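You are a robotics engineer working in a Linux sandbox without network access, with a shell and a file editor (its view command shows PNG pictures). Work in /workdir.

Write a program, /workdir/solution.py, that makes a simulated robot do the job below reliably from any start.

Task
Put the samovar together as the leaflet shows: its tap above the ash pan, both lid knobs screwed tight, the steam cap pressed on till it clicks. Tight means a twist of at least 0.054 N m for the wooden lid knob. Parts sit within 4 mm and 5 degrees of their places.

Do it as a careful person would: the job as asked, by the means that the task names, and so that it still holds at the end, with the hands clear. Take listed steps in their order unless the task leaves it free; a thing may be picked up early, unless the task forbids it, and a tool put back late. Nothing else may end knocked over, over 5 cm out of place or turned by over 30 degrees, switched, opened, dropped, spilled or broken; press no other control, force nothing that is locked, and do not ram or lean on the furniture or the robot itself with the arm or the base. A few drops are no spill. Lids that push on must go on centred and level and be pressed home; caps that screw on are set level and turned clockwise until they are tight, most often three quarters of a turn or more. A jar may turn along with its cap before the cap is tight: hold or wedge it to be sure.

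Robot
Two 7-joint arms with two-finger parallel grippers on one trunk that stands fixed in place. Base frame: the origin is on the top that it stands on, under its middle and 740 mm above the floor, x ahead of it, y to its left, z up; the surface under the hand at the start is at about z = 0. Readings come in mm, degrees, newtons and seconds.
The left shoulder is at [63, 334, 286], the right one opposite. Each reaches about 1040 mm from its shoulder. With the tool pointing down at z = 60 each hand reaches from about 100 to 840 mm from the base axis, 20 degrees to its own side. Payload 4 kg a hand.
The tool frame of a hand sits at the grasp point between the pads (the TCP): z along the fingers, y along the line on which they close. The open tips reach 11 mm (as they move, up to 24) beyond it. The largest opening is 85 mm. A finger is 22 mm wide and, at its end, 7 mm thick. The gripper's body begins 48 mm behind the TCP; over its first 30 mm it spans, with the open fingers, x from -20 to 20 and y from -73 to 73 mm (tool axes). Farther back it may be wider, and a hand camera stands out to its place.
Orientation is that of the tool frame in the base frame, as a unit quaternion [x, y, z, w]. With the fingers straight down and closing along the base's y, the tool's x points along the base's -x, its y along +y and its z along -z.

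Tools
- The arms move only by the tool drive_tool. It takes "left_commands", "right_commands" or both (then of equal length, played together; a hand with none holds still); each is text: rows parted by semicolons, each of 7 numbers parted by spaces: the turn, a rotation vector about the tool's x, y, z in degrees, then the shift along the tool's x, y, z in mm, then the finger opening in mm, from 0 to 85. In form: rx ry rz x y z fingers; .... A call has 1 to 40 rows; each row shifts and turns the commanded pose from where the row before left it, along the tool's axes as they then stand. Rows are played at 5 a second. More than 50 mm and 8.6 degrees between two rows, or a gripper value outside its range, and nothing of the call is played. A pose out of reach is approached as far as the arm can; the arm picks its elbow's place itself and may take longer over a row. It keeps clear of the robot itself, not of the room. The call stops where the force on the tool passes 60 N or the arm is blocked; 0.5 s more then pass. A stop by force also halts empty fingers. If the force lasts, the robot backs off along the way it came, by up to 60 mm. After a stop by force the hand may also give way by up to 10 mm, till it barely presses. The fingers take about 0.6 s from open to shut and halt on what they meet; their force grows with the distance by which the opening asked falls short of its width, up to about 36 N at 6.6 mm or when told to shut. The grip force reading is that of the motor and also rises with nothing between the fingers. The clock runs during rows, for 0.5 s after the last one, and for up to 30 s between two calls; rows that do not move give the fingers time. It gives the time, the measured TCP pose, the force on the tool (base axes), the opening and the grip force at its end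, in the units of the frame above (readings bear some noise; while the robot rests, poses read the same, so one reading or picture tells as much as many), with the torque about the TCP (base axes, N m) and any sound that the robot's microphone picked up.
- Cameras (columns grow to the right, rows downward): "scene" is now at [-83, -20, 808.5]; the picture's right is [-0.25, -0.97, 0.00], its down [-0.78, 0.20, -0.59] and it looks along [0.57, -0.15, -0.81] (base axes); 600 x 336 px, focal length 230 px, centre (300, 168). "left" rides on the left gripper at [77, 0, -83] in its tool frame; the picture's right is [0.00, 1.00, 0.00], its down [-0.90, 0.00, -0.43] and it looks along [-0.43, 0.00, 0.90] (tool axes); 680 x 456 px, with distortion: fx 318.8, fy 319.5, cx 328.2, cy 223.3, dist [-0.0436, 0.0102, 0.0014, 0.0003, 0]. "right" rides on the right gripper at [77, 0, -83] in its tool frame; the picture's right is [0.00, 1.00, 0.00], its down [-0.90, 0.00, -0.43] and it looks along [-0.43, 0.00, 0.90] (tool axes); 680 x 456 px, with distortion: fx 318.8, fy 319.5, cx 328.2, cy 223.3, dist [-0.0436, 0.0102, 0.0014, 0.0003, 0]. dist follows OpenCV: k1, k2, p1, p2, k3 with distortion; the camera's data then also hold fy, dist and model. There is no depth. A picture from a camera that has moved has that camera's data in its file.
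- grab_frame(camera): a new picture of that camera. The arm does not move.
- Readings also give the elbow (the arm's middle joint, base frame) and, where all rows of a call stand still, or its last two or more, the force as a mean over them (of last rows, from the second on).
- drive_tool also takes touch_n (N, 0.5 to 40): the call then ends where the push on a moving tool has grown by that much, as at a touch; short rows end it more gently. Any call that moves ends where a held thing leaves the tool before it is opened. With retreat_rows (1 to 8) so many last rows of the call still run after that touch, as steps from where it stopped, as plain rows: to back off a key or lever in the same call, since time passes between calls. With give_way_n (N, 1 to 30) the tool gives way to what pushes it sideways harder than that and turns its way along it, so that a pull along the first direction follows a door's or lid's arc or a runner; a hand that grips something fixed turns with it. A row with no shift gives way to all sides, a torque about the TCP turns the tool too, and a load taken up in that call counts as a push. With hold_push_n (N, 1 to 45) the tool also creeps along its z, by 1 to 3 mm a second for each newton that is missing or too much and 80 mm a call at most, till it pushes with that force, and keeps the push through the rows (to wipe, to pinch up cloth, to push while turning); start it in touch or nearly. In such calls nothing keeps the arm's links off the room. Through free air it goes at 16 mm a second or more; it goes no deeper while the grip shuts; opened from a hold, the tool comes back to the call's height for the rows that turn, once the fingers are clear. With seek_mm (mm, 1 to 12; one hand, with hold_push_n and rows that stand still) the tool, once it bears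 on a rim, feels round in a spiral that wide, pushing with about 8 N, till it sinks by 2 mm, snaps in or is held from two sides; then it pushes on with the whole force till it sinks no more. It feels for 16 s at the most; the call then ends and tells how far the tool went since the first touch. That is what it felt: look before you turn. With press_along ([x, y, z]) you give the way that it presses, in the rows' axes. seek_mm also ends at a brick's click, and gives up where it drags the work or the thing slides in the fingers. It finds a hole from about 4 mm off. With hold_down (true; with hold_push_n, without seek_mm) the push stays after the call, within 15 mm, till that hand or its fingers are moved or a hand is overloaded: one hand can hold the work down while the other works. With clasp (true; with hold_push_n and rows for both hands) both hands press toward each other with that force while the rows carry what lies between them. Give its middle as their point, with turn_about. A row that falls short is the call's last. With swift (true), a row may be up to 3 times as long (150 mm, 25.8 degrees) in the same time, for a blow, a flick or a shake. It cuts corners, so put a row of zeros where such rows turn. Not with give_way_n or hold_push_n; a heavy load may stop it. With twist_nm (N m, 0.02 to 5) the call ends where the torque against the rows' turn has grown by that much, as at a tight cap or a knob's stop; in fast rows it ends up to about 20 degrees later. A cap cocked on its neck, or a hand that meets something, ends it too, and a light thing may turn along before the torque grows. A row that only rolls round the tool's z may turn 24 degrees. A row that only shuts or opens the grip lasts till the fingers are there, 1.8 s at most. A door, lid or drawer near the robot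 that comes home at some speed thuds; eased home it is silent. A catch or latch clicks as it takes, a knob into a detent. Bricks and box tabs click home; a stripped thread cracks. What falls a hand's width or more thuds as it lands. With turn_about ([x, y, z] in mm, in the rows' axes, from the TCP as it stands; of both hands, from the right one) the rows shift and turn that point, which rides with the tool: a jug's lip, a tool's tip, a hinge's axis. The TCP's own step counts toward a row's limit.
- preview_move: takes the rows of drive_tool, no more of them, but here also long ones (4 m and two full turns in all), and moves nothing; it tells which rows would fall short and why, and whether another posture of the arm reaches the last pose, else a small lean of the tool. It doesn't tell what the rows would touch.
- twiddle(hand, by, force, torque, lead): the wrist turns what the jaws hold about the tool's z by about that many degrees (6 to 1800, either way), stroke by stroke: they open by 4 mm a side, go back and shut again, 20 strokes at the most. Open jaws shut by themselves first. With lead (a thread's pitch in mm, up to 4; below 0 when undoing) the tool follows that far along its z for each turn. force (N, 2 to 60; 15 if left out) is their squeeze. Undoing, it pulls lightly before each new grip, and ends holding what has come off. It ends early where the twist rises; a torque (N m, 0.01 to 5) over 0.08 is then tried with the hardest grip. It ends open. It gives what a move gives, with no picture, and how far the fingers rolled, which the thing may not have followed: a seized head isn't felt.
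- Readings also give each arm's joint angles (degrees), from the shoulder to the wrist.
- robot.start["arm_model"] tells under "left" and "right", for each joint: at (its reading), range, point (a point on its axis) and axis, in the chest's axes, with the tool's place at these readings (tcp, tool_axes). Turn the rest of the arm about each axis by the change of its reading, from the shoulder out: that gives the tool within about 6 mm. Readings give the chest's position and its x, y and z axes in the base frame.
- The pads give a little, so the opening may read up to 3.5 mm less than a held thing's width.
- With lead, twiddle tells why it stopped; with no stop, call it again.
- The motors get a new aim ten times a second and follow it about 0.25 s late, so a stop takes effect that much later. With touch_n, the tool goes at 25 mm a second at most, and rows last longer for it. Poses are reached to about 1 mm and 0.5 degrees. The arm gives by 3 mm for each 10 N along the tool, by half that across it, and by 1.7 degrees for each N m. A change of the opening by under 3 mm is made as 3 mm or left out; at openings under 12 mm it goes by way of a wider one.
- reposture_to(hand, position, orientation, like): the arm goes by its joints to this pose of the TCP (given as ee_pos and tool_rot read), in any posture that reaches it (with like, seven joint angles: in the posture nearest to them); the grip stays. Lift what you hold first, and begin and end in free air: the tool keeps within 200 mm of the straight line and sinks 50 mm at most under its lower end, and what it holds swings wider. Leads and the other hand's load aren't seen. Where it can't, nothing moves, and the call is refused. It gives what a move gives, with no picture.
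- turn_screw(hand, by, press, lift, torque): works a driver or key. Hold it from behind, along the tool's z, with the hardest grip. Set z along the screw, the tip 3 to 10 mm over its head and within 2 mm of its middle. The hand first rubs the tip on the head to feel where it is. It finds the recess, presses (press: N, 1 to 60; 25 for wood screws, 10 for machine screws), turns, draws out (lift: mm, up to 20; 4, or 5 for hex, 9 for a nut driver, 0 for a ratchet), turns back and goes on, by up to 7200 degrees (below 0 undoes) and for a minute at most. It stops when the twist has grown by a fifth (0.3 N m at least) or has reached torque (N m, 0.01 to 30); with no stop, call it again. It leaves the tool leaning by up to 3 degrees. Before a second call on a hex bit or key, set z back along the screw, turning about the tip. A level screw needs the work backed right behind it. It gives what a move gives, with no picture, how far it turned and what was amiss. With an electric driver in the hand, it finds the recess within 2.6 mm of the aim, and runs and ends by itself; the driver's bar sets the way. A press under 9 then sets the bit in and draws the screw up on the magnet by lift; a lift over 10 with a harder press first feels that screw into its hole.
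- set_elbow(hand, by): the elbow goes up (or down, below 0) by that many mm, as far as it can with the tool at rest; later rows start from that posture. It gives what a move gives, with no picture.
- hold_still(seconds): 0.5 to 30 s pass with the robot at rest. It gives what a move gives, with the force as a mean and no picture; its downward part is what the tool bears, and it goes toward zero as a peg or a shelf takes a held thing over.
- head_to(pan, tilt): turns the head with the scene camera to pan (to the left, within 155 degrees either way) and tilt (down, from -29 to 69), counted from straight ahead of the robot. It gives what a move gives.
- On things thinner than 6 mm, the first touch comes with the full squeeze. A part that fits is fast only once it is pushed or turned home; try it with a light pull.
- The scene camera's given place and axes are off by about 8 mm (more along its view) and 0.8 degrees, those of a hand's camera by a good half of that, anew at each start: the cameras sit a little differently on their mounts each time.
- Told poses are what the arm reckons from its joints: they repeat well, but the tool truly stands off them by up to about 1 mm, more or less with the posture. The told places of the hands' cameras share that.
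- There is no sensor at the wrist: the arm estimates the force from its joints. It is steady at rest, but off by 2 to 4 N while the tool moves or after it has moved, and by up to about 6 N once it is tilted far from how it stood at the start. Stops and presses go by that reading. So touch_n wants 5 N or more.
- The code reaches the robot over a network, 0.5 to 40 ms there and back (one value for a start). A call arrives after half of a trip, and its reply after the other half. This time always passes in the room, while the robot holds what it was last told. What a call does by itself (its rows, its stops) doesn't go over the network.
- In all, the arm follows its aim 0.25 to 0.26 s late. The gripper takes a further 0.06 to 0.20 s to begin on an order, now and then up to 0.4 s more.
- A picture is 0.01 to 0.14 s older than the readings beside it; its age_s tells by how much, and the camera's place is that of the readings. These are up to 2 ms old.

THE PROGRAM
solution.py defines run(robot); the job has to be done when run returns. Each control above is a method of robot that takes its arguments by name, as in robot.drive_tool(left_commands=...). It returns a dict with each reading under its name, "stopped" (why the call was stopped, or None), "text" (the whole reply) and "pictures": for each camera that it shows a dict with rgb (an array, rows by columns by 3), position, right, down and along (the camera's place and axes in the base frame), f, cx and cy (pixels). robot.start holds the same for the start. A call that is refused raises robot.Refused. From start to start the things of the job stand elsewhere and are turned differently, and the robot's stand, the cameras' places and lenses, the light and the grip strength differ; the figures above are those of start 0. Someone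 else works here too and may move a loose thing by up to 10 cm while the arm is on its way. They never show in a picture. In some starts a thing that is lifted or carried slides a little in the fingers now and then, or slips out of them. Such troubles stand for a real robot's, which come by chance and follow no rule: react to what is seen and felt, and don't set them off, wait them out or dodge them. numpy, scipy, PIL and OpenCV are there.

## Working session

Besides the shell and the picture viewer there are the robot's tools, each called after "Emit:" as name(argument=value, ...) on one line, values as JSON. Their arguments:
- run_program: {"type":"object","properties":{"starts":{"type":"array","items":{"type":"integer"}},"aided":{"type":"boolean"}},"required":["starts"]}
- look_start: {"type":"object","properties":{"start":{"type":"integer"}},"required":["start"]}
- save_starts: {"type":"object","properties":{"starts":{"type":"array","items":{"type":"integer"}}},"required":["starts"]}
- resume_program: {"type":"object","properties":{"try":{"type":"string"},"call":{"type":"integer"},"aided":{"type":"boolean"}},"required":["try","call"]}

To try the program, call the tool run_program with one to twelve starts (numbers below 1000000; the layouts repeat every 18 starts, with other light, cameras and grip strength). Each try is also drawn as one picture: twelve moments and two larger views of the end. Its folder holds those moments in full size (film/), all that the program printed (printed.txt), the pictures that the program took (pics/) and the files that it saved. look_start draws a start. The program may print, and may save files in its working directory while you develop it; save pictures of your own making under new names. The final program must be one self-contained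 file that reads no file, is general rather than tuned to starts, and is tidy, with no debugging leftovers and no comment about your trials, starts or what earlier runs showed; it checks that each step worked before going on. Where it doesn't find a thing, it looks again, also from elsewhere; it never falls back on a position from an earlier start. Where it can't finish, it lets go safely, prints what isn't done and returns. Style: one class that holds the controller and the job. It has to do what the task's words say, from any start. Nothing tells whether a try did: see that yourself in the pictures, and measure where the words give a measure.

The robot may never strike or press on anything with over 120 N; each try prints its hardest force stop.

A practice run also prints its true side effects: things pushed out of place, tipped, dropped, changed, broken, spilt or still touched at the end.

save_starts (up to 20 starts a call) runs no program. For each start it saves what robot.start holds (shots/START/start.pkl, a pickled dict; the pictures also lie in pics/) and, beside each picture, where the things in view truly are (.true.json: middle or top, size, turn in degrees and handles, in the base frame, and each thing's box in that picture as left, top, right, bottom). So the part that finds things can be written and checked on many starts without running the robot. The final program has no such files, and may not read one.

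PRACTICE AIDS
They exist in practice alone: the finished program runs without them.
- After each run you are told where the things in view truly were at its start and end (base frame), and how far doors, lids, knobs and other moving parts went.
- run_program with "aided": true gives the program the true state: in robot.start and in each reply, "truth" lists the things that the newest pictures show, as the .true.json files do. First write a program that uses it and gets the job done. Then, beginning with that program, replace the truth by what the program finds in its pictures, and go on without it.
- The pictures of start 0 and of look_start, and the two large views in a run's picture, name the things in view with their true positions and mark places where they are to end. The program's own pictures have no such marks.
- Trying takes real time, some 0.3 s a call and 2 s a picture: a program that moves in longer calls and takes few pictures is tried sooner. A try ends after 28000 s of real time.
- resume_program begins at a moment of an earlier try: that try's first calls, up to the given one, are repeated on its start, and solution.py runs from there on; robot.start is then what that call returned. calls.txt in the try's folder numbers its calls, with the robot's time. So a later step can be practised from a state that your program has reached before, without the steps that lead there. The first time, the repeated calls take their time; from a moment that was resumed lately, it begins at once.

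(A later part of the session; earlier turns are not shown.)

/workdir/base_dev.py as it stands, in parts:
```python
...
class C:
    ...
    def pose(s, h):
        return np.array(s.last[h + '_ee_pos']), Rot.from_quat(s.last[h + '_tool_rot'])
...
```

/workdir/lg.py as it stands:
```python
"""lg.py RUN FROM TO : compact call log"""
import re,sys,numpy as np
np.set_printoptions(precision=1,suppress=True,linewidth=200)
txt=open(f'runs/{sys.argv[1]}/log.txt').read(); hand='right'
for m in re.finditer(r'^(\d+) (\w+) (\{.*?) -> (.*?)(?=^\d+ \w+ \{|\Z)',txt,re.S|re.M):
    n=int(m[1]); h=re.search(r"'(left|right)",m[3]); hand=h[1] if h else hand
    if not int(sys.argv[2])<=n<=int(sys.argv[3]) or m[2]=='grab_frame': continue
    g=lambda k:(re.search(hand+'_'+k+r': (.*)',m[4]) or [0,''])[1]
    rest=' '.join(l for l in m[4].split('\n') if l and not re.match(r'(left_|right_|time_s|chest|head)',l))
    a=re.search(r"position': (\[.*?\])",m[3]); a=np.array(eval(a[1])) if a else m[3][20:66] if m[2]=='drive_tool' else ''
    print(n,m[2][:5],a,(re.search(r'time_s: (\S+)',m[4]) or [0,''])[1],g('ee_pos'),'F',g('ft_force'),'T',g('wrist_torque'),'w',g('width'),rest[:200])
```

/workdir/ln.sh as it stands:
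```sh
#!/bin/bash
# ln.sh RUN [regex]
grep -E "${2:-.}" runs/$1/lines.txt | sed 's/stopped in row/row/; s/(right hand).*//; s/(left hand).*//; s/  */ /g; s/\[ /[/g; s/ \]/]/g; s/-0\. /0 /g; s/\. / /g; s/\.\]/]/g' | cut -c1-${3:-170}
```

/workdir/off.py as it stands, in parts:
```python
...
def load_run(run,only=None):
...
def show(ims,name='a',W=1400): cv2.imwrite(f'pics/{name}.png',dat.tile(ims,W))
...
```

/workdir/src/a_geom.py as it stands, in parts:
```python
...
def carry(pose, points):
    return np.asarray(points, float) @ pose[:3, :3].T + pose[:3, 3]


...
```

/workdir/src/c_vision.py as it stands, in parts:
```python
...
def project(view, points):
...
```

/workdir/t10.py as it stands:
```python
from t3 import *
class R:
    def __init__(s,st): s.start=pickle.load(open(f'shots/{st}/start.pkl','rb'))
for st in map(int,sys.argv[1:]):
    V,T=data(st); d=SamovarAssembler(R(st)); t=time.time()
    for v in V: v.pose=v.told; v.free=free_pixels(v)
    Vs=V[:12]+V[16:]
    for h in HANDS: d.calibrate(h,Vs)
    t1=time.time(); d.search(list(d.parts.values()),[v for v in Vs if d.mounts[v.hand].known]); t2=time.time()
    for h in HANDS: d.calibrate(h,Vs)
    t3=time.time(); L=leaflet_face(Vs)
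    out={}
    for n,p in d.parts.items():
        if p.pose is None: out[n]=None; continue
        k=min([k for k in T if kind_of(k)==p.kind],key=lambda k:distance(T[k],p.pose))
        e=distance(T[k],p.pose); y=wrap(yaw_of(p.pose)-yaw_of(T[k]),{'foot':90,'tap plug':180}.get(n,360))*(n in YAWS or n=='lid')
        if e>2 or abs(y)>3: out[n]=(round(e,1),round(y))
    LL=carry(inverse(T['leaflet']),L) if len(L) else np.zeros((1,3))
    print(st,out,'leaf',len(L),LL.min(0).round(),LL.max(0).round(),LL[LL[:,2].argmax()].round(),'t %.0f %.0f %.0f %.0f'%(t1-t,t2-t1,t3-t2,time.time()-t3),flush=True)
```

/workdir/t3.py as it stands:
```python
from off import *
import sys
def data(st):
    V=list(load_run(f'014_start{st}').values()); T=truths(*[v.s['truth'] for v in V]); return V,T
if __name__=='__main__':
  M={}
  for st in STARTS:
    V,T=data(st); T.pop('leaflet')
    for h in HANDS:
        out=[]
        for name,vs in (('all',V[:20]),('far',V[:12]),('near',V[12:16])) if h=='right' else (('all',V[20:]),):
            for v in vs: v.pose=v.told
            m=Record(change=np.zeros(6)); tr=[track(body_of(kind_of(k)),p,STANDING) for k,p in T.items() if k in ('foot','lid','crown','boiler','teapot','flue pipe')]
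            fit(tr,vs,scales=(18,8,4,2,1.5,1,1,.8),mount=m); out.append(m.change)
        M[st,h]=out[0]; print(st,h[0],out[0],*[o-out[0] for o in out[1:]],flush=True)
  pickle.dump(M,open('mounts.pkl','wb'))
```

View /workdir/pics/a.png

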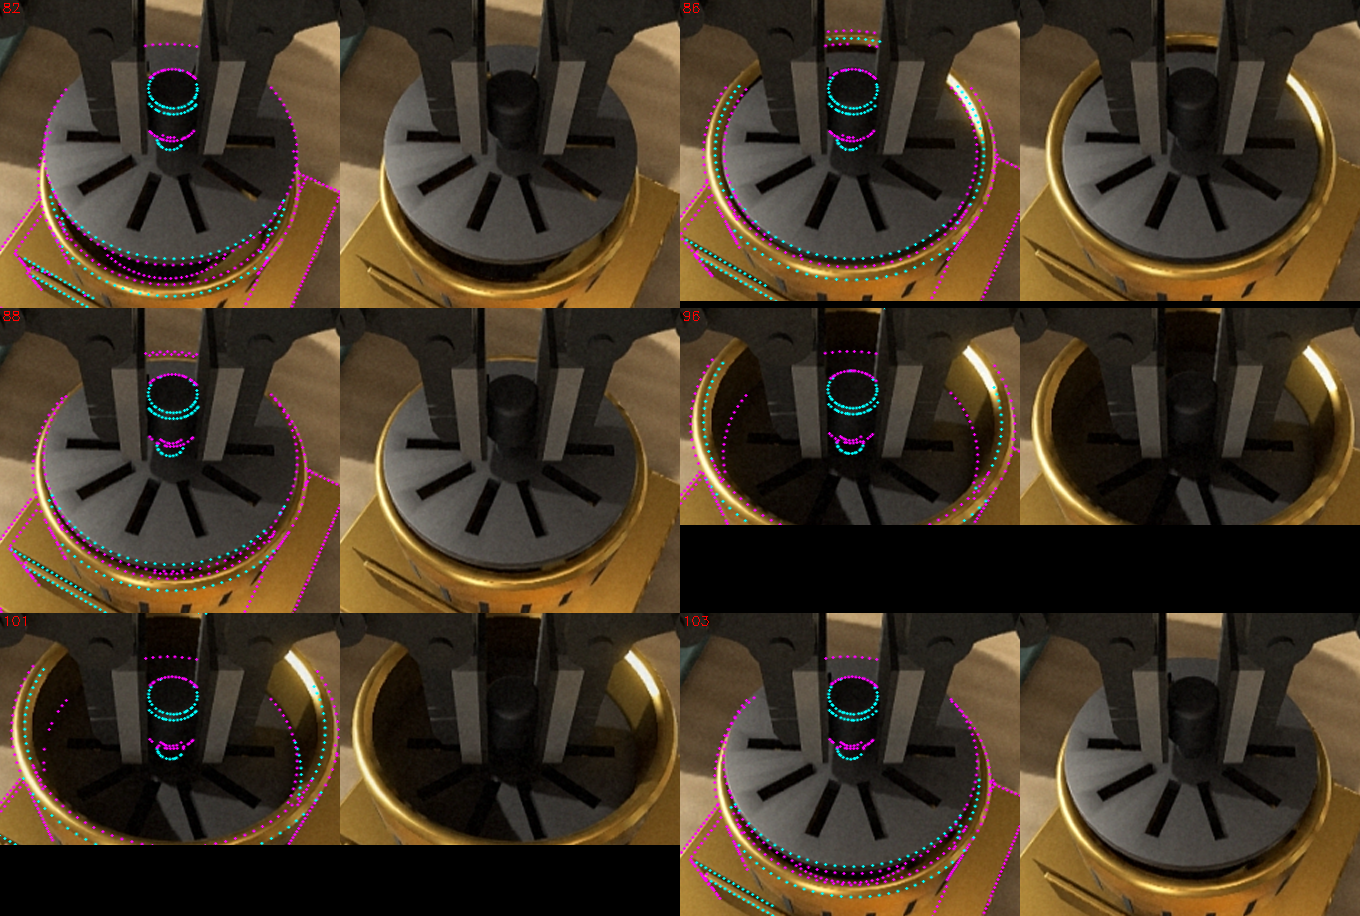

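```bash
cd /workdir && grep -A22 "^85 drive" runs/015_start102/log.txt | grep -v "^left" | cut -c1-420; for s in 101 104 107 108 113; do echo == $s; ./ln.sh 015_start$s | awk '/PLAN grate/{c++} c==1' | grep -v "^$" | head -16 | cut -c1-140; done
```

```text
85 drive_tool {'right_commands': '0.000 -0.000 0.000 0.003 -0.005 1.474 0.000;0.000 -0.000 0.000 0.003 -0.005 1.474 0.000;0.000 -0.000 0.000 0.003 -0.005 1.474 0.000;0.000 -0.000 0.000 0.003 -0.005 1.474 0.000;0.000 -0.000 0.000 0.003 -0.005 1.474 0.000;0.000 -0.000 0.000 0 -> time_s: 168.8
right_ee_pos: [493.2, -166.7, 113.2]
right_tool_rot: [0.985, 0.171, 0.001, 0.0]
right_ft_force: [-0.1, -1.4, 0.8]
right_wrist_torque: [0.3, -0.13, 0.05]
right_width: 14.0
right_grip_force: 21.1
right_joint angles: [20.1, 33.5, -0.5, 99.3, 0.4, 47.1, -1.1]
right_elbow: [280.0, -255.0, 636.9]
right joints allow a turn about the tool's z of: [230.0, -230.0]
chest position: [0.1, 0.0, 285.8]
chest axes: [[1.0, 0.0, 0.0], [0.0, 1.0, 0.0], [0.0, 0.0, 1.0]]
head pan, tilt: [-10.5, 48.4]
stopped in row 8 (right hand): the force on the tool changed by as much as was asked; the commanded pose now lies on the row's line, as far along as the tool got
86 grab_frame {'camera': 'right'} -> 
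== 101
69 PLAN grate t122 right lean 0 turn 150 spin 90 cost 9.2
72 take grate 0.51/155 [0 0.3 -0] y0.1 t0.0 err [0.5 -0.5 -0] t0
76 grip w13.6 F 26.0 0.47 [-0.3 0 0.2] err [0.1 0.1 -0] t0
80 load grate 0.48/0.47/136 w13.6 [-0.2 0 0] [0.3 0.7 -0] err [-0.5 0.1 0.4] t0 
82 load grate 0.46/0.47/141 w13.6 [0.3 0 -0.1] [0.1 0.7 -0] err [-0.2 0.8 -0] t0 
82 bring foot 0.62/769 [1.4 -0.1 -0.1] y-0.1 t0.0 err [0.7 0.5 -0.2] -0.7 t0
86 load grate 0.05/0.47/89 w13.6 [0 0 -0.4] [0.2 1.1 -0] err [0.1 0.2 -0.7] t0 stop
88 load grate 0.43/0.47/140 w13.6 [0 0 -0.4] [0.1 0.7 -0] err [-0.3 0.1 -0] t0 
91 load grate 0.38/0.47/142 w13.6 [-0.6 -0.1 -4.3] [0.3 6.7 0] ADOPT err [3.6 0.6 7.6] t4 stop
93 load grate 0.42/0.47/139 w13.6 [0 -0.1 0.5] [0.3 -0.5 -0] err [3.6 0.5 7.5] t4 
96 load grate 0.40/0.47/116 w13.6 [0.3 0.1 4.2] [-0.5 -5.5 0] ADOPT err [-0.2 0.4 4.9] t6 stop
98 load grate 0.40/0.47/144 w13.6 [0 0 -0.1] [0.3 0.5 -0] err [-1.3 0.4 4.9] t5 
101 load grate 0.10/0.47/93 w13.6 [0.1 0 -0.9] [0.1 0.8 -0] err [0.3 -0.3 -0.4] t0 stop
103 load grate 0.41/0.47/144 w13.6 [-0.4 0 -0.1] [0.2 1.5 0] err [0.6 -0.2 0.7] t1 
106 load grate 0.11/0.47/90 w13.6 [0.1 0 -0.6] [0.4 1 -0] err [0.5 -0.1 -0.1] t0 stop
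108 load grate 0.41/0.47/144 w13.6 [-0.1 0 0.1] [0.1 0.4 -0] err [0.3 -0.2 0.4] t0 
== 104
69 PLAN grate t124 right lean 0 turn 150 spin 90 cost 9.2
72 take grate 0.56/155 [-0.9 -0.2 -0.1] y-0.0 t0.0 err [0.4 -0.8 -0.1] t0
76 grip w13.6 F 20.4 0.54 [-0.1 0 -0.2] err [0.4 0.2 -0.1] t0
80 load grate 0.46/0.54/147 w13.6 [0 0.1 0.1] [-0.1 0.3 0] err [-0.1 -0.5 -0.4] t0 
82 load grate 0.50/0.54/145 w13.6 [0.2 0.1 -0] [-0.3 0.3 0] err [0.1 -0.1 -0.9] t0 
82 bring foot 0.55/753 [1.4 -0.3 -0.1] y-0.1 t0.0 err [0.8 -0.5 0] -0.0 t0
86 load grate 0.36/0.54/117 w13.6 [0.5 0 -2.1] [-0.5 0.7 0] ADOPT err [1.2 -0.9 13.2] t14 stop
88 load grate 0.45/0.54/147 w13.6 [0.2 -0.1 -0.4] [-0.2 1.9 0] ADOPT err [2.9 -1.5 11.9] t11 
91 load grate 0.39/0.54/109 w13.6 [-0.3 0 -0.3] [0.1 0.3 -0] err [2.1 -0.5 19] t22 stop
93 load grate 0.41/0.54/144 w13.6 [0.6 -0.1 -1.6] [-0.2 2 -0] ADOPT err [3.3 -0.7 20.1] t22 
96 load grate 0.14/0.54/96 w13.6 [-0.1 0.1 0.7] [-0.6 -1.1 0] err [3.1 -0.7 3.9] t0 stop
98 load grate 0.43/0.54/134 w13.6 [0.2 0.2 -1.4] [-0.4 12.1 0] ADOPT err [9.4 -2.3 14.5] t11 
101 load grate 0.39/0.54/135 w13.6 [-0.5 -0.2 0.4] [0.7 1.1 -0.1] err [7 -1.9 12] t10 stop
103 load grate 0.40/0.54/136 w13.6 [-0.5 -0.1 0.5] [0.6 1.2 -0.1] err [7.9 -1.8 12.6] t11 
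106 load grate 0.47/0.54/91 w13.6 [0.2 0.1 0.4] [0.4 -4.2 -0] ADOPT err [5.5 -0.8 12.3] t11 stop
108 load grate 0.45/0.54/138 w13.6 [-0.2 0 -0.6] [0.4 8.3 -0] ADOPT err [9.7 -1.5 13.7] t11 
== 107
94 PLAN grate t188 right lean 0 turn 180 spin 150 cost 9.1
97 take grate 0.61/152 [0.3 -1 -0.2] y-0.1 t0.0 err [0 -0.2 -0.2] t0
101 grip w13.9 F 40.7 0.56 [-0.4 0.1 0.1] err [-0.4 -0.8 -0.3] t0
105 load grate 0.48/0.56/135 w13.9 [-0.3 0 0.5] [-0.1 0 -0] err [-0.5 -0.3 0.5] t0 
107 load grate 0.52/0.56/135 w13.9 [-0.2 0.1 0.3] [-0.2 0.2 -0] err [-0.8 0.1 0.1] t0 
107 bring foot 0.55/788 [1.2 -0.2 -0.1] y0.4 t0.0 err [0.7 -0.1 -0.2] 0.4 t0
111 load grate 0.10/0.56/90 w13.9 [-0.1 0 0.1] [-0.1 -0.6 -0] err [-0.4 -0.3 -0.4] t0 stop
113 load grate 0.48/0.56/134 w13.9 [-0.2 0.1 0.3] [-0.1 0.4 -0] err [-0.4 -0.2 -0.3] t0 
116 load grate 0.36/0.56/106 w13.9 [0.2 0.1 -1.3] [-0.5 0.9 0] ADOPT err [1.1 -0.2 2.6] t2 stop
118 load grate 0.43/0.56/143 w13.9 [-0.3 -0.1 1.1] [0.5 0.8 0] ADOPT err [1.4 0.1 1] t2 
121 load grate 0.10/0.56/84 w13.9 [0 0 -0.8] [0.1 -0.3 -0] err [0.5 -0.4 0.1] t0 stop
123 load grate 0.47/0.56/140 w13.9 [-0.4 0 0.2] [0.1 -0.3 -0] err [0.6 -0.4 0.5] t0 
126 load grate 0.12/0.56/87 w13.9 [-0.1 0 -0.7] [-0.3 -0.5 0] err [0.4 0.3 -0.8] t0 stop
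128 load grate 0.47/0.56/142 w13.9 [-0.4 0 0.4] [-0.1 0 0] err [0.3 -0.5 -0.3] t0 
131 load grate 0.09/0.56/88 w13.9 [0 0 -1.1] [0 0.6 -0] err [0.4 0.2 -0.5] t0 stop
133 load grate 0.43/0.56/142 w13.9 [-0.4 0.1 0.2] [-0.1 -0.1 -0] err [0.9 0 -0.4] t0 
== 108
89 PLAN grate t186 right lean 0 turn 150 spin 150 cost 9.3
92 take grate 0.54/151 [-0.3 0.5 -0.1] y-0.0 t0.0 err [0.9 -0.7 -0.1] t0
96 grip w13.7 F 30.9 0.53 [-0.3 0.1 -0.1] err [0.5 -0.9 -0.2] t0
100 load grate 0.47/0.53/139 w13.7 [-0.2 0.1 0.2] [-0.3 -0.2 -0] err [1.1 -0.4 -0.2] t0 
102 load grate 0.53/0.53/138 w13.7 [-0.2 0.1 0.1] [-0.2 0 -0] err [1.3 0.2 -0.6] t0 
102 bring foot 0.59/761 [1.1 -0.1 -0] y-0.0 t0.0 err [1.3 -0.9 -0.2] -0.3 t0
106 load grate 0.17/0.53/90 w13.7 [0 0.1 -0.8] [-0.6 0 -0] err [0.6 0.3 -0.2] t0 stop
108 load grate 0.48/0.53/139 w13.7 [-0.1 0 -0] [-0.3 0 0] err [0.8 -0.3 -0.4] t0 
111 load grate 0.42/0.53/104 w13.7 [0.4 0.1 -1.6] [0 0.7 -0] ADOPT err [1.3 -0.4 3.9] t3 stop
113 load grate 0.39/0.53/141 w13.7 [0.1 0 0.5] [0.1 -0.3 -0] err [1.6 0.3 4.2] t3 
116 load grate 0.11/0.53/86 w13.7 [0 0 0.2] [-0.3 0.8 0] err [1.3 0.4 1.4] t0 stop
118 load grate 0.46/0.53/142 w13.7 [-0.5 0 1.3] [-0.2 0.5 0] ADOPT err [0.8 0.1 0.2] t0 
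121 load grate 0.33/0.53/107 w13.7 [0.2 0 -0.6] [-0.3 -0.4 0] err [0.7 -0.1 0] t0 stop
123 load grate 0.48/0.53/146 w13.7 [-0.5 0 0.1] [0.2 0.4 0] err [1.1 -0.2 1] t1 
126 load grate 0.40/0.53/134 w13.7 [0.8 0.1 -20.7] [-0.7 4.4 0] ADOPT err [4.9 1 21.1] t0 stop
128 load grate 0.41/0.53/137 w13.7 [0.1 0.1 2.6] [-0.4 0.3 0] ADOPT err [5.4 1.4 18.6] t0 
== 113
147 PLAN grate t345 left lean 0 turn 120 spin 90 cost 9.2
150 take grate 0.55/162 [-0.2 0.7 -0.1] y-0.0 t0.0 err [0.1 1 -0.1] t0
154 grip w14.1 F 40.9 0.46 [-0.3 0 -0.2] err [-0.8 0 -0.2] t0
158 load grate 0.40/0.46/150 w14.1 [0 0.1 0.2] [-0.1 0.2 -0] err [-0.6 0 -0.4] t0 
160 load grate 0.55/0.46/147 w14.1 [0.2 0.1 -0.1] [-0.1 0.3 0] err [-0.4 0.4 -0.2] t0 
160 bring foot 0.55/741 [1.1 -1.3 0] y0.1 t0.0 err [-0.1 -0.3 0.1] 0.2 t0
164 load grate 0.18/0.46/101 w14.1 [0.1 0.1 -0.3] [-0.1 -0.6 -0] err [-0.4 0.5 -0.1] t0 stop
166 load grate 0.53/0.46/148 w14.1 [-0.1 0.1 -0.2] [-0.2 0 0] err [-0.4 0.6 0.5] t0 
169 load grate 0.42/0.46/119 w14.1 [-0.1 -0.1 -1.1] [-0.1 2.1 0] ADOPT err [-0.2 0.3 4.4] t5 stop
171 load grate 0.43/0.46/154 w14.1 [-0.1 0 -0.2] [0 1.4 0] err [0.4 -0.7 4.7] t5 
174 load grate 0.29/0.46/114 w14.1 [-0.1 -0.1 -0.3] [-0.1 1.7 0] ADOPT err [1.3 -0.4 3.8] t3 stop
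176 load grate 0.45/0.46/153 w14.1 [-0.1 0 -0.1] [-0.2 1.4 0] err [0.4 0 3.1] t3 
179 load grate 0.42/0.46/121 w14.1 [0 0.1 -0.4] [0.1 1.8 -0] ADOPT err [1.9 -1.3 3.6] t3 stop
181 load grate 0.49/0.46/149 w14.1 [-0.2 0.1 -0.2] [-0.6 1.4 0] ADOPT err [2 -2 4.4] t3 
184 load grate 0.54/0.46/114 w14.1 [0.4 0 -0.3] [0 -0.2 -0] err [1.4 -1.3 2.6] t1 stop
186 load grate 0.35/0.46/149 w14.1 [0 0 -0.2] [0 0.3 0] err [1 -0.7 2.4] t0 
```

```bash
cd /workdir && for s in 101 104 107 108 109 113; do echo == $s; ./ln.sh 015_start$s | awk '/PLAN grate/{c++} c==0' | grep -v "take ash\|^44 search 16 t.. missing \[\] " | head -34 | cut -c1-135; done
```

```text
== 101
44 mounts {'right': [-5.8, -2.3, -4.1, 0.3, 0.1, 0.3], 'left': [0.2, 5.1, -7.0, -0.1, -0.0, -0.1]} leaflet 1260
48 find_front foot 0.52/492 [-0.1 0 -0.1] y0.0 t0.0 err [0.2 0.2 -0.1] -0.6 t0
48 front [516.2 -186.8 -0.1] 86.4 contrast 0.3126831 err [0.2 0.2 -0.1] -0.6 t0
48 PLAN ash pan t87 right lean -10 turn 0 spin 0 cost 14.0
55 grip w15.9 F 25.8 0.59 [0.5 0.1 -0.7] err [1 -0.2 0.3] -0.7 t0
59 load ash pan 0.67/0.59/75 w15.9 [-0.1 0.1 -0.1] [-0.1 0.1 -0.1] err [1 0.1 0.6] -0.5 t0 
61 load ash pan 0.64/0.59/75 w15.9 [-0.1 0.1 -0] [-0.1 0.1 -0.2] err [1.3 0.6 1] -0.5 t1 
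61 bring foot 0.69/175 [-0.9 0.4 -0.1] y-0.0 t0.0 err [-0.7 0.6 -0.2] -0.6 t0
65 load ash pan 0.30/0.59/51 w15.9 [0.1 0 0.6] [-0.1 -1.3 -0] ADOPT err [-0.2 -0.1 0.6] -0.4 t1 
65 in ash pan pecks 1 [0.3 -0.5 1.7] F [2.7, 0.6, -1.3]
69 confirm ash pan 0.54/70 [0.6 -0.1 -0.1] y-0.9 t0.4 err [0.1 0.3 -0.2] -1.3 t0
== 104
44 mounts {'right': [1.3, -3.1, -0.3, -0.1, -0.1, -0.3], 'left': [-0.2, -0.0, -5.3, -0.2, -0.5, 0.2]} leaflet 1288
48 find_front foot 0.55/500 [-0.4 0.1 0.1] y-0.1 t0.0 err [-0.1 -0.2 0.1] 0.0 t0
48 front [495.9 -201.2 0.1] 83.0 contrast 0.4375131 err [-0.1 -0.2 0.1] 0.0 t0
48 PLAN ash pan t88 right lean -10 turn 0 spin 0 cost 14.0
55 grip w15.9 F 19.9 0.68 [0.3 0.4 -0.1] err [0.1 -1.1 0.3] 0.5 t0
59 load ash pan 0.64/0.68/69 w15.9 [0 0 -0.3] [0 0.5 0.1] err [0 -0.3 1.5] 0.1 t1 
61 load ash pan 0.68/0.68/69 w15.9 [0 0 -0.2] [0.2 0.4 0.1] err [0.5 -0.2 1.3] 0.1 t1 
61 bring foot 0.65/161 [-0.5 0 -0.1] y0.1 t0.0 err [-0.6 -0.2 -0] 0.1 t0
65 load ash pan 0.51/0.68/57 w15.9 [0.2 0 0.1] [-0.2 0.4 -0] err [0.7 -0.1 2.4] 0.1 t2 
65 in ash pan pecks 1 [1.1 0.4 2.3] F [0.1, -1.4, -0.3]
69 confirm ash pan 0.67/106 [1.9 0.4 -0.1] y0.1 t0.3 err [0.5 -0.2 0] 0.2 t0
== 107
45 search 16 t70 missing [] []
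45 mounts {'right': [-2.9, 2.0, -3.4, -0.3, -0.5, -0.3], 'left': [2.2, -4.1, 1.3, 0.4, 0.7, -0.1]} leaflet 1260
49 find_front foot 0.61/503 [-0.1 -0.4 -0.1] y-0.2 t0.0 err [0 0 -0.1] -0.2 t0
53 find_front foot 0.64/500 [0 -0.4 -0.1] y-0.0 t0.0 err [0.1 0.1 -0.1] 180.0 t0
56 find_front foot 0.60/502 [0.4 -0.7 -0] y-0.0 t0.0 err [0.5 -0.2 -0] 90.0 t0
60 find_front foot 0.67/499 [0.1 -0.5 -0.1] y0.0 t0.0 err [0.2 0 -0.1] -89.9 t0
60 front [499 -180 -0.1] 56.8 contrast None err [0 0 -0.1] -0.2 t0
60 PLAN ash pan t118 right lean -10 turn 0 spin 0 cost 14.7
67 grip w15.9 F 40.4 0.60 [0.2 0.2 -0.1] err [0.1 -0.6 -0] -0.3 t0
71 load ash pan 0.72/0.60/49 w15.9 [0.2 0.1 -0.3] [0.1 -0.7 -0.2] ADOPT err [-0.6 -0.4 0.3] -0.0 t0 
73 load ash pan 0.61/0.60/49 w15.9 [0.2 -0.1 0] [0.2 -0.1 0.2] err [0.1 -0.6 1.6] 0.1 t1 
73 bring foot 0.76/138 [-0.6 0.1 -0] y0.1 t0.0 err [-0.5 0.1 -0.2] -0.1 t0
77 load ash pan 0.29/0.60/35 w15.9 [0.1 0 0] [-0.4 1 -0.1] err [0.3 -0.5 0.7] 0.0 t0 
79 load ash pan 0.57/0.60/51 w15.9 [0.2 0 0.6] [0 -1 -0] err [0.2 -0.7 0.3] 0.0 t0 
82 load ash pan 0.47/0.60/45 w15.9 [-0.1 0 -0] [0.1 1.2 0.1] ADOPT err [0.8 -0.3 -0.4] 0.0 t0 
82 in ash pan pecks 2 [3.2 -0.9 -0.3] F [1.7, -4.0, -0.1]
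86 confirm ash pan 0.67/105 [2.6 -0.4 -0.2] y0.1 t0.4 err [0.3 0.1 -0.3] -0.9 t0
94 confirm ash pan 0.70/277 [1.2 -0.4 0.7] y0.2 t1.3 err [0.4 0.2 0.6] -0.7 t0
== 108
44 mounts {'right': [-0.1, -0.5, -1.7, -0.2, 0.2, -0.4], 'left': [4.6, 2.2, 12.8, -0.7, 0.3, -0.1]} leaflet 1288
48 find_front foot 0.61/507 [-0.5 0 -0.1] y-0.2 t0.0 err [0.4 -1.5 -0.1] -0.4 t0
51 find_front foot 0.65/498 [-0.9 0.8 -0.1] y0.1 t0.0 err [0 -0.7 -0.1] -90.1 t0
55 find_front foot 0.58/497 [-0.3 2 0] y0.1 t0.0 err [0.6 0.5 0] 179.9 t0
58 find_front foot 0.54/510 [-0.4 0.7 -0.1] y-0.2 t0.0 err [0.5 -0.7 -0.1] 89.5 t0
58 front [506.4 -166.5 -0.1] 57.6 contrast None err [0.4 -1.5 -0.1] -0.4 t0
58 PLAN ash pan t130 right lean -10 turn 0 spin 0 cost 14.3
65 grip w16.0 F 30.9 0.67 [-1 0.2 -0.3] err [0.9 -1.3 0.3] 0.9 t0
69 load ash pan 0.65/0.67/65 w16.0 [0 -0.1 -0.3] [0.2 0.4 0.3] err [0.8 -1.6 0.3] 0.5 t0 
71 load ash pan 0.68/0.67/66 w16.0 [0.2 0 -0.3] [0.2 0.2 0.1] err [0.4 -1.1 0.9] 0.4 t1 
71 bring foot 0.71/151 [-0.2 0.7 -0] y0.2 t0.0 err [0.2 -0.8 -0.2] -0.2 t0
75 load ash pan 0.30/0.67/37 w16.0 [0.1 0 0] [0 1 -0] err [0.7 -0.8 1] -0.0 t1 
77 load ash pan 0.69/0.67/65 w16.0 [0 0 -0.2] [0.1 0.6 0.2] err [0.1 -1 0.9] -0.0 t1 
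80 load ash pan 0.46/0.67/52 w16.0 [0 0 0.6] [0 -0.3 0] err [1 -0.6 2.5] -0.0 t2 stop
82 load ash pan 0.69/0.67/65 w16.0 [-0.2 0.1 -0.4] [-0.2 1.7 -0.1] ADOPT err [1.1 -0.6 2.4] 0.1 t2 
85 load ash pan 0.34/0.67/47 w16.0 [0 0 0.4] [0.1 -0.1 -0.1] err [0.9 -0.7 1.4] -0.3 t1 
85 in ash pan pecks 3 [0.4 -0.7 2.5] F [3.9, -2.4, 0.0]
89 confirm ash pan 0.58/65 [0.2 -0.8 -0.3] y0.0 t0.5 err [0.7 -0.9 -0.4] -0.3 t0
== 109
44 mounts {'right': [6.2, -0.5, 1.1, -0.0, -0.0, 0.0], 'left': [0.4, 0.9, 1.6, -0.4, 0.2, 0.0]} leaflet 1260
48 find_front foot 0.64/506 [-0.6 -0.1 0] y-0.0 t0.0 err [-0.9 -0.3 0] -0.3 t0
52 find_front foot 0.63/502 [0 0 -0.1] y0.1 t0.0 err [-0.2 -0.3 -0.1] 179.8 t0
56 find_front foot 0.67/500 [-0.6 1 0.1] y0.1 t0.0 err [-0.9 0.8 0.1] -90.2 t0
60 find_front foot 0.60/499 [0 -0.3 0] y0.1 t0.0 err [-0.3 -0.5 0] 89.8 t0
60 front [502.1 -195.3 0] 72.7 contrast None err [-0.9 -0.3 0] -0.3 t0
60 PLAN ash pan t112 right lean -10 turn 0 spin 0 cost 14.2
67 grip w16.0 F 42.7 0.64 [-0.1 0.3 0.3] err [-0.4 -0.7 0.2] -0.3 t0
68 SETBACK ash pan it slipped out of the fingers
78 search 4 t142 missing [] [('ash pan', [608.0, -346.0, 8.0])]
78 PLAN ash pan t142 right lean -10 turn 0 spin 0 cost 14.8
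86 grip w16.0 F 42.5 0.67 [0.6 0.4 -0.3] err [-0.6 -1 0.2] 0.2 t0
90 load ash pan 0.71/0.67/72 w16.0 [-0.1 0 -0.5] [-0.2 0.2 0.1] err [-0.4 -0.8 0.8] -0.1 t0 
92 load ash pan 0.61/0.67/71 w16.0 [0 0.1 -0.1] [0 0.2 -0.1] err [-0.8 0 0.7] -0.2 t0 
92 bring foot 0.71/143 [-0.7 0 0] y0.4 t0.0 err [-1.6 -0.3 0.1] 0.1 t0
96 load ash pan 0.28/0.67/50 w16.0 [0 0.1 0.6] [-0.6 -1.1 -0] err [-0.7 -0.4 1] -0.2 t0 
98 load ash pan 0.61/0.67/72 w16.0 [0 -0.1 -0.2] [0.2 0.4 0.2] err [-0.4 -1.4 0.5] 0.2 t0 
101 SETBACK ash pan it slipped out of the fingers
102 EVENT reposture_to [] stopped 
112 search 4 t211 missing ['ash pan'] []
121 search 8 t227 missing ['ash pan'] []
130 search 12 t243 missing ['ash pan'] []
139 search 16 t260 missing ['ash pan'] []
148 search 20 t277 missing ['ash pan'] []
157 search 24 t295 missing ['ash pan'] []
170 search 28 t325 missing ['ash pan'] []
179 search 32 t342 missing ['ash pan'] []
191 search 36 t367 missing ['ash pan'] []
204 search 40 t393 missing ['ash pan'] []
213 search 44 t411 missing ['ash pan'] []
215 end t420 wall {'drive_tool': 1180, 'reposture_to': 440, 'grab_frame': 226} cpu 63
== 113
44 search 16 t71 missing ['boiler', 'tap plug', 'flue pipe', 'strainer'] []
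53 search 20 t105 missing ['strainer'] []
65 search 24 t132 missing ['strainer'] []
74 search 28 t161 missing ['strainer'] []
86 search 32 t199 missing ['strainer'] []
99 search 36 t238 missing ['strainer'] []
120 search 8 t296 missing [] [('strainer', [709.0, 239.0, 8.0])]
120 mounts {'right': [0.4, 0.6, 7.1, -0.1, 0.3, -0.6], 'left': [-2.3, -2.5, 8.5, 0.4, 0.1, 0.7]} leaflet 1288
126 find_front foot 0.58/513 [-1.4 0.4 0] y-0.0 t0.0 err [-0.4 0.2 0] 0.1 t0
126 front [377.6 84.2 0] 56.1 contrast 0.5331788 err [-0.4 0.2 0] 0.1 t0
126 PLAN ash pan t311 left lean -10 turn 0 spin 0 cost 13.9
133 grip w16.0 F 40.8 0.67 [0.6 0 -0.1] err [-0.1 -0.1 0.3] 0.7 t0
137 load ash pan 0.72/0.67/72 w16.0 [0.2 0 -0.3] [-0.1 0.1 0.1] err [-0.6 0.5 0.3] -0.1 t0 
139 load ash pan 0.63/0.67/70 w16.0 [0.2 0.1 -0.4] [-0.2 0.3 -0.1] err [-0.2 0.6 0.6] -0.1 t0 
139 bring foot 0.69/163 [-0.7 0.9 -0] y-0.0 t0.0 err [-1.1 1.1 -0] 0.1 t0
143 load ash pan 0.56/0.67/50 w16.0 [0.1 0 0.7] [-0.1 -0.6 0] err [-0.3 0 1.2] 0.0 t1 
143 in ash pan pecks 1 [0.9 -0.3 2.2] F [-1.2, -0.4, 2.1]
147 confirm ash pan 0.62/104 [1.5 -0.5 -0.4] y0.0 t0.5 err [0.3 -0.2 -0.4] 0.0 t0
```

```bash
cd /workdir && python lg.py 015_start109 66 68 | cut -c1-250 | sed 's/right joints allow.*230.0\]//';  python lg.py 015_start109 93 104 | sed 's/right joints allow.*230.0\]//' | cut -c1-300; grep -A18 "^68 drive" runs/015_start109/log.txt | tail -5 | cut -c1-300;  python lg.py 015_start108 73 86 | sed 's/right joints allow.*230.0\]//' | cut -c1-200
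```

```text
66 drive 0.000 0.000 0.000 0.000 0.000 0.000 0.000'} 121.7 [649.0, -345.7, 40.2] F [1.5, -0.2, -1.0] T [-0.2, -0.04, 0.1] w 16.0 right joints allow a turn about the tool's z of: [200.0, -200.0]
68 drive -0.000 0.000 -0.000 -1.345 -0.000 -7.626 0.000 123.7 [649.5, -345.8, 78.6] F [0.6, -1.8, -0.6] T [0.11, 0.11, -0.14] w 0.0 right joints allow a turn about the tool's z of: [200.0, -200.0] stopped in row 6 (right hand): the held thing left th
93 drive -0.013 -0.000 -0.073 0.718 -0.133 4.781 0.000; 167.0 [632.2, -234.2, 52.1] F [1.0, -1.4, -0.7] T [0.24, 0.03, -0.09] w 16.0 
94 drive -0.000 0.000 0.000 -2.446 -0.016 0.528 0.000;0 168.0 [630.4, -233.8, 52.2] F [1.0, -2.0, -0.2] T [0.11, -0.12, 0.16] w 16.0 
95 drive 0.000 0.000 0.000 -1.936 -0.013 0.337 0.000;0. 176.3 [562.1, -213.8, 53.5] F [2.7, -2.4, -1.5] T [0.22, 0.1, -0.29] w 16.0 right joints allow a turn about the tool's z of: [190.0, -240.0]
97 drive 0.000 -0.000 0.000 3.881 0.025 -0.676 0.000;0. 181.6 [629.5, -234.4, 53.1] F [0.7, -0.7, -1.7] T [0.1, -0.01, 0.04] w 16.0 
99 drive 0.000 0.000 0.000 1.767 -1.088 -0.305 0.000;0. 182.9 [631.9, -233.2, 53.4] F [1.3, -1.2, -2.6] T [0.12, -0.06, -0.2] w 16.0 
100 drive 0.000 0.000 0.000 -1.936 -0.013 0.337 0.000;0. 191.0 [570.7, -215.0, 62.9] F [0.9, -3.5, 9.2] T [0.3, -0.01, -0.05] w 0.0 right joints allow a turn about the tool's z of: [180.0, -240.0] stopped in row 37 (right hand): the force on the tool changed by as much as was asked; the commanded po
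102 repos [ 529.1 -203.   335. ] 193.4 [575.1, -207.5, 93.9] F [6.2, -0.4, 7.8] T [-0.03, 0.19, 0.04] w 0.0 stopped (right hand): the held thing left the tool; the commanded pose is now the measured one
103 drive 0.000 0.000 7.870 0.000 0.000 0.000 85.000;0.0 196.7 [570.7, -211.2, 87.5] F [0.7, -3.5, 2.2] T [0.24, 0.3, -0.07] w 85.1 right joints allow a turn about the tool's z of: [100.0, -330.0]
104 repos [ 529.1 -203.   335. ] 199.3 [529.2, -203.0, 334.9] F [0.9, 0.0, -1.7] T [-0.11, -0.01, 0.14] w 84.8 
right_grip_force: 34.6
right_joint angles: [-1.2, 57.6, 0.7, 56.3, -0.1, 76.0, 2.5]
right_elbow: [415.0, -343.0, 510.9]
right joints allow a turn about the tool's z of: [200.0, -200.0]
chest position: [-0.2, -0.1, 285.8]
73 drive -0.000 0.000 0.000 -2.448 -0.009 0.516 0.000;0 147.6 [621.8, -237.9, 52.7] F [1.6, -1.3, 1.7] T [-0.02, 0.13, -0.16] w 16.0 right joints allow a turn about the tool's z of: [170.0, -250.0]
74 drive 0.000 -0.000 0.000 -1.937 -0.007 0.328 0.000;0 155.7 [560.9, -200.4, 52.7] F [1.9, -2.1, 0.1] T [0.12, 0.5, -0.12] w 16.0 right joints allow a turn about the tool's z of: [170.0, -260.0]
76 drive 0.000 -0.000 0.000 3.886 0.014 -0.658 0.000;0. 160.2 [621.3, -237.6, 53.6] F [-0.4, -0.3, 0.7] T [-0.2, 0.1, -0.02] w 16.0 right joints allow a turn about the tool's z of: [160.0, -250.0]
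78 drive 0.000 -0.000 0.000 1.741 -1.094 -0.294 0.000;0 161.2 [623.5, -238.1, 53.3] F [-0.1, -0.3, 0.6] T [-0.21, 0.14, -0.03] w 16.0 right joints allow a turn about the tool's z of: [160.0, -240.0]
79 drive 0.000 -0.000 0.000 -1.937 -0.007 0.328 0.000;0 168.9 [568.2, -203.2, 54.2] F [1.7, -1.3, 1.4] T [0.09, 0.58, 0.01] w 16.0 right joints allow a turn about the tool's z of: [170.0, -260.0] stop
81 drive -0.000 -0.000 0.000 3.901 0.028 -0.651 0.000;- 172.9 [621.8, -236.5, 55.0] F [-0.1, -0.4, 0.4] T [-0.12, 0.16, -0.17] w 16.0 right joints allow a turn about the tool's z of: [160.0, -250.0]
83 drive 0.188 -1.793 0.353 0.464 1.874 1.880 0.000;0.0 173.9 [621.2, -238.5, 53.5] F [1.2, -1.5, 0.5] T [-0.06, 0.31, -0.15] w 16.0 right joints allow a turn about the tool's z of: [160.0, -240.0]
84 drive -0.000 0.000 -0.000 -1.927 -0.001 0.384 0.000; 182.0 [561.3, -200.4, 53.5] F [3.9, -2.4, 0.0] T [0.02, 0.27, -0.21] w 16.0 right joints allow a turn about the tool's z of: [170.0, -260.0]
86 drive 0.000 0.000 0.000 0.000 0.000 0.000 23.800'} 183.0 [560.1, -199.9, 52.2] F [1.5, -1.6, 1.2] T [0.12, 0.29, -0.14] w 24.4 right joints allow a turn about the tool's z of: [170.0, -260.0]
```

```bash
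cd /workdir && cat > v2.py <<'E'
"""v2.py RUN n n n ... : the plain pictures, upright"""
from off import *
import sys
V=load_run(sys.argv[1],[int(a) for a in sys.argv[2:]]); ims=[]
for n,v in V.items():
    im=cv2.resize(v.rgb[::-1,::-1,::-1].copy(),None,fx=.68,fy=.68,interpolation=cv2.INTER_AREA); cv2.putText(im,str(n),(2,12),0,.45,(0,0,255)); ims.append(im)
show(ims)
E
python v2.py 015_start109 67 72 92 96 98 101 106 108
```

```text
(no output)
```

View /workdir/pics/a.png

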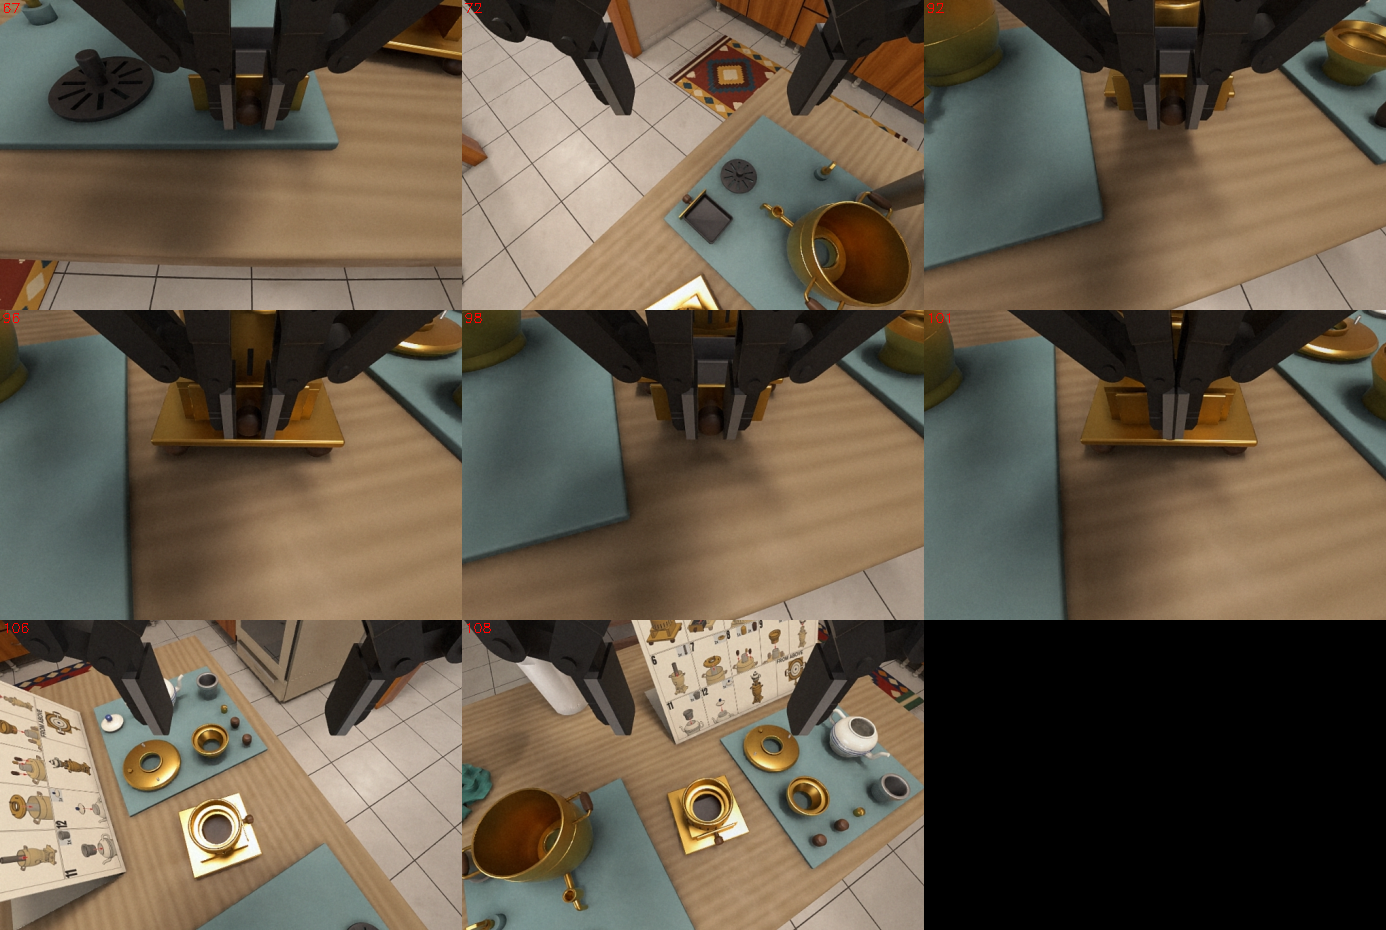

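```bash
cd /workdir && grep -h "stopped" runs/015_start109/log.txt | cut -c1-260 | sort | uniq -c; grep -h "^stopped" runs/015_*/log.txt | sed 's/row [0-9]*//' | cut -c1-200 | sort | uniq -c
```

```text
      1 stopped (right hand): the held thing left the tool; the commanded pose is now the measured one
      1 stopped in row 37 (right hand): the force on the tool changed by as much as was asked; the commanded pose now lies on the row's line, as far along as the tool got
      1 stopped in row 6 (right hand): the held thing left the tool; the commanded pose is now the measured one
      1 stopped (right hand): the held thing left the tool; the commanded pose is now the measured one
    106 stopped in  (left hand): the force on the tool changed by as much as was asked; the commanded pose now lies on the row's line, as far along as the tool got
    415 stopped in  (right hand): the force on the tool changed by as much as was asked; the commanded pose now lies on the row's line, as far along as the tool got
      1 stopped in  (right hand): the held thing left the tool; the commanded pose is now the measured one
```

```bash
cd /workdir
/usr/bin/time -v python t10.py 0 2>&1 | grep -E "Maximum res|leaf" ; cat refine.py | head -60
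python - <<'E'
from off import *
V=load_run('015_start102',[48,82]); V.update({k+1000:v for k,v in load_run('015_start107',[49,107]).items()}); ims=[]
for n,v in V.items():
    P=v.s['poses']['foot']; c=project(v,carry(P,[[0,0,75]]))[0]; d=np.linalg.norm(v.pose[:3,3]-carry(P,[0,0,80])); r=55*319/d; k=340/r
    im=cv2.warpAffine(v.rgb[...,::-1].copy(),np.array([[-k,0,(c[0]+r)*k],[0,-k,(c[1]+r*.7)*k]]),(680,480),flags=cv2.INTER_CUBIC)
    ims.append((255*(im/255.)**.7).astype(np.uint8))
show(ims)
E
```

```text
import re,sys,pickle
PIXEL_SHIFT=0.0
exec(open('src/a_geom.py').read()); exec(open('src/c_vision.py').read()); src=open('models_dev.py').read(); exec(src)
import dat
def tip(w): return 11+13*np.sqrt(max(0,1-(w/85.5)**2))
def hand_body(w):
    t=tip(w); S=[]
    for s in(-1,1):
        S+=[block((-13,13),(s*(w/2-2),s*(w/2+10)),(t-42,t+3)),block((-21,21),(s*max(w/2-22,0),s*(w/2+32)),(-75,t-38)),block((-13,13),(s*w/2,s*(w/2+22)),(t-42,t-20))]
    return solid(S)
class Vals:
    def __init__(s,d=None): s.k=0; s.d=d; s.vals=[]
    def __call__(s,x):
        x=x+(s.d[s.k] if s.d is not None else 0); s.k+=1; s.vals.append(x); return x
D=dat.load('007_start0'); R_,c_,x_=pickle.load(open('runs/007_start0/ba.pkl','rb'))
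HB=hand_body(85); VW={}
for i,d in enumerate(D):
    if d['tag']=='jaw': continue
    v=make_view(d); v.hand=d['hand']; v.base=np.eye(4); v.base[:3,:3]=d['R']; v.base[:3,3]=d['c']; v.pose=v.base.copy()
    v.screens=[(HB,frame(d['p'],Rotation.from_quat(d['q']).as_rotvec(degrees=True)))]; VW[i]=v
try: POS,MT=pickle.load(open('pos.pkl','rb'))
except FileNotFoundError:
    POS={'foot':[506,-165,0,58],'pan':[610,-351,8,89],'grate':[609,-456,8,0],'boiler':[419.5,-427.5,8,89],'plug':[485,-569,8,89],'pipe':[388,-564,8,0],'lid':[445,39,8,90],'knob':[650,-13,8,0],'knob2':[650,42,8,0],'cap':[651,97,8,0],'crown':[575,13,8,0],'teapot':[519,193,8,180],'strainer':[646,172,8,0],'potlid':[400,194,8,0]}
    POS={k:np.array(v,float) for k,v in POS.items()}; MT={'left':np.zeros(6),'right':np.zeros(6)}
def fn(n): return globals()[n.rstrip('2')]
def P(n): return upright(POS[n][:3],POS[n][3])
def setm():
    for v in VW.values(): v.pose=v.base@frame(MT[v.hand][:3],MT[v.hand][3:])
setm()
def overlay(n,i,B,k=None,W=340):
    v=VW[i]; idx,w=shown_edges(v,B[n],P(n),[(B[m],P(m)) for m in B if m!=n]); _,px,nm=edge_pixels(v,B[n].rows[idx],P(n))
    lo=px.min(0)-8; hi=px.max(0)+8; k=W/(hi-lo).max()
    M=np.array([[-k,0,hi[0]*k],[0,-k,hi[1]*k]]); im=cv2.warpAffine(v.rgb[...,::-1].copy(),M,tuple(((hi-lo)*k).astype(int).tolist()),flags=cv2.INTER_CUBIC)
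    for p,ww in zip((hi-px)*k,w): cv2.circle(im,tuple(np.round(p*8).astype(int).tolist()),8,(255,0,255) if ww==1 else (255,255,0),-1,cv2.LINE_AA,3)
    cv2.putText(im,str(i),(2,12),0,.4,(0,0,255)); return im
def bodies(): return {n:solid(fn(n)(Vals())) for n in POS}
if __name__=='__main__':
  names=list(POS); kinds=[n for n in names if n!='knob2']
  for rnd,scale in enumerate([float(a) for a in sys.argv[1:]]):
    B=bodies(); off={}; N=12
    for n in names: off['p'+n]=N; N+=3
    base={}; dP={}
    for n in kinds:
        a=Vals(); r0=np.vstack([s.rows for s in fn(n)(a)]); base[n]=np.array(a.vals); off[n]=N; N+=a.k; L=[]
        for j in range(a.k):
            for e in (1e-3,-1e-3):
                r1=np.vstack([s.rows for s in fn(n)(Vals(np.eye(a.k)[j]*e))])
                if len(r1)==len(r0): L.append((r1-r0)[:,:3]/e); break
            else: L.append(np.zeros((len(r0),3)))
        dP[n]=np.stack(L,-1)
    H=np.zeros((N,N)); g=np.zeros(N); st={}
    for n in names:
        kd=n.rstrip('2'); T=P(n); E=[]
        for i,v in VW.items():
            if np.linalg.norm(v.pose[:3,3]-T[:3,3])>(400 if n in('boiler','pipe','foot') else 300): continue
            idx,w=shown_edges(v,B[n],T,[(B[m],P(m)) for m in B if m!=n])
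            if len(idx)<15: continue
            X,px,nm=edge_pixels(v,B[n].rows[idx],T); r,wo=match_edges(v,px,nm,scale); G=pixel_slopes(v,X,nm)
            J=np.zeros((len(idx),N)); o=0 if v.hand=='left' else 6
            Gc=G@v.pose[:3,:3]; Y=(X-v.pose[:3,3])@v.pose[:3,:3]
```

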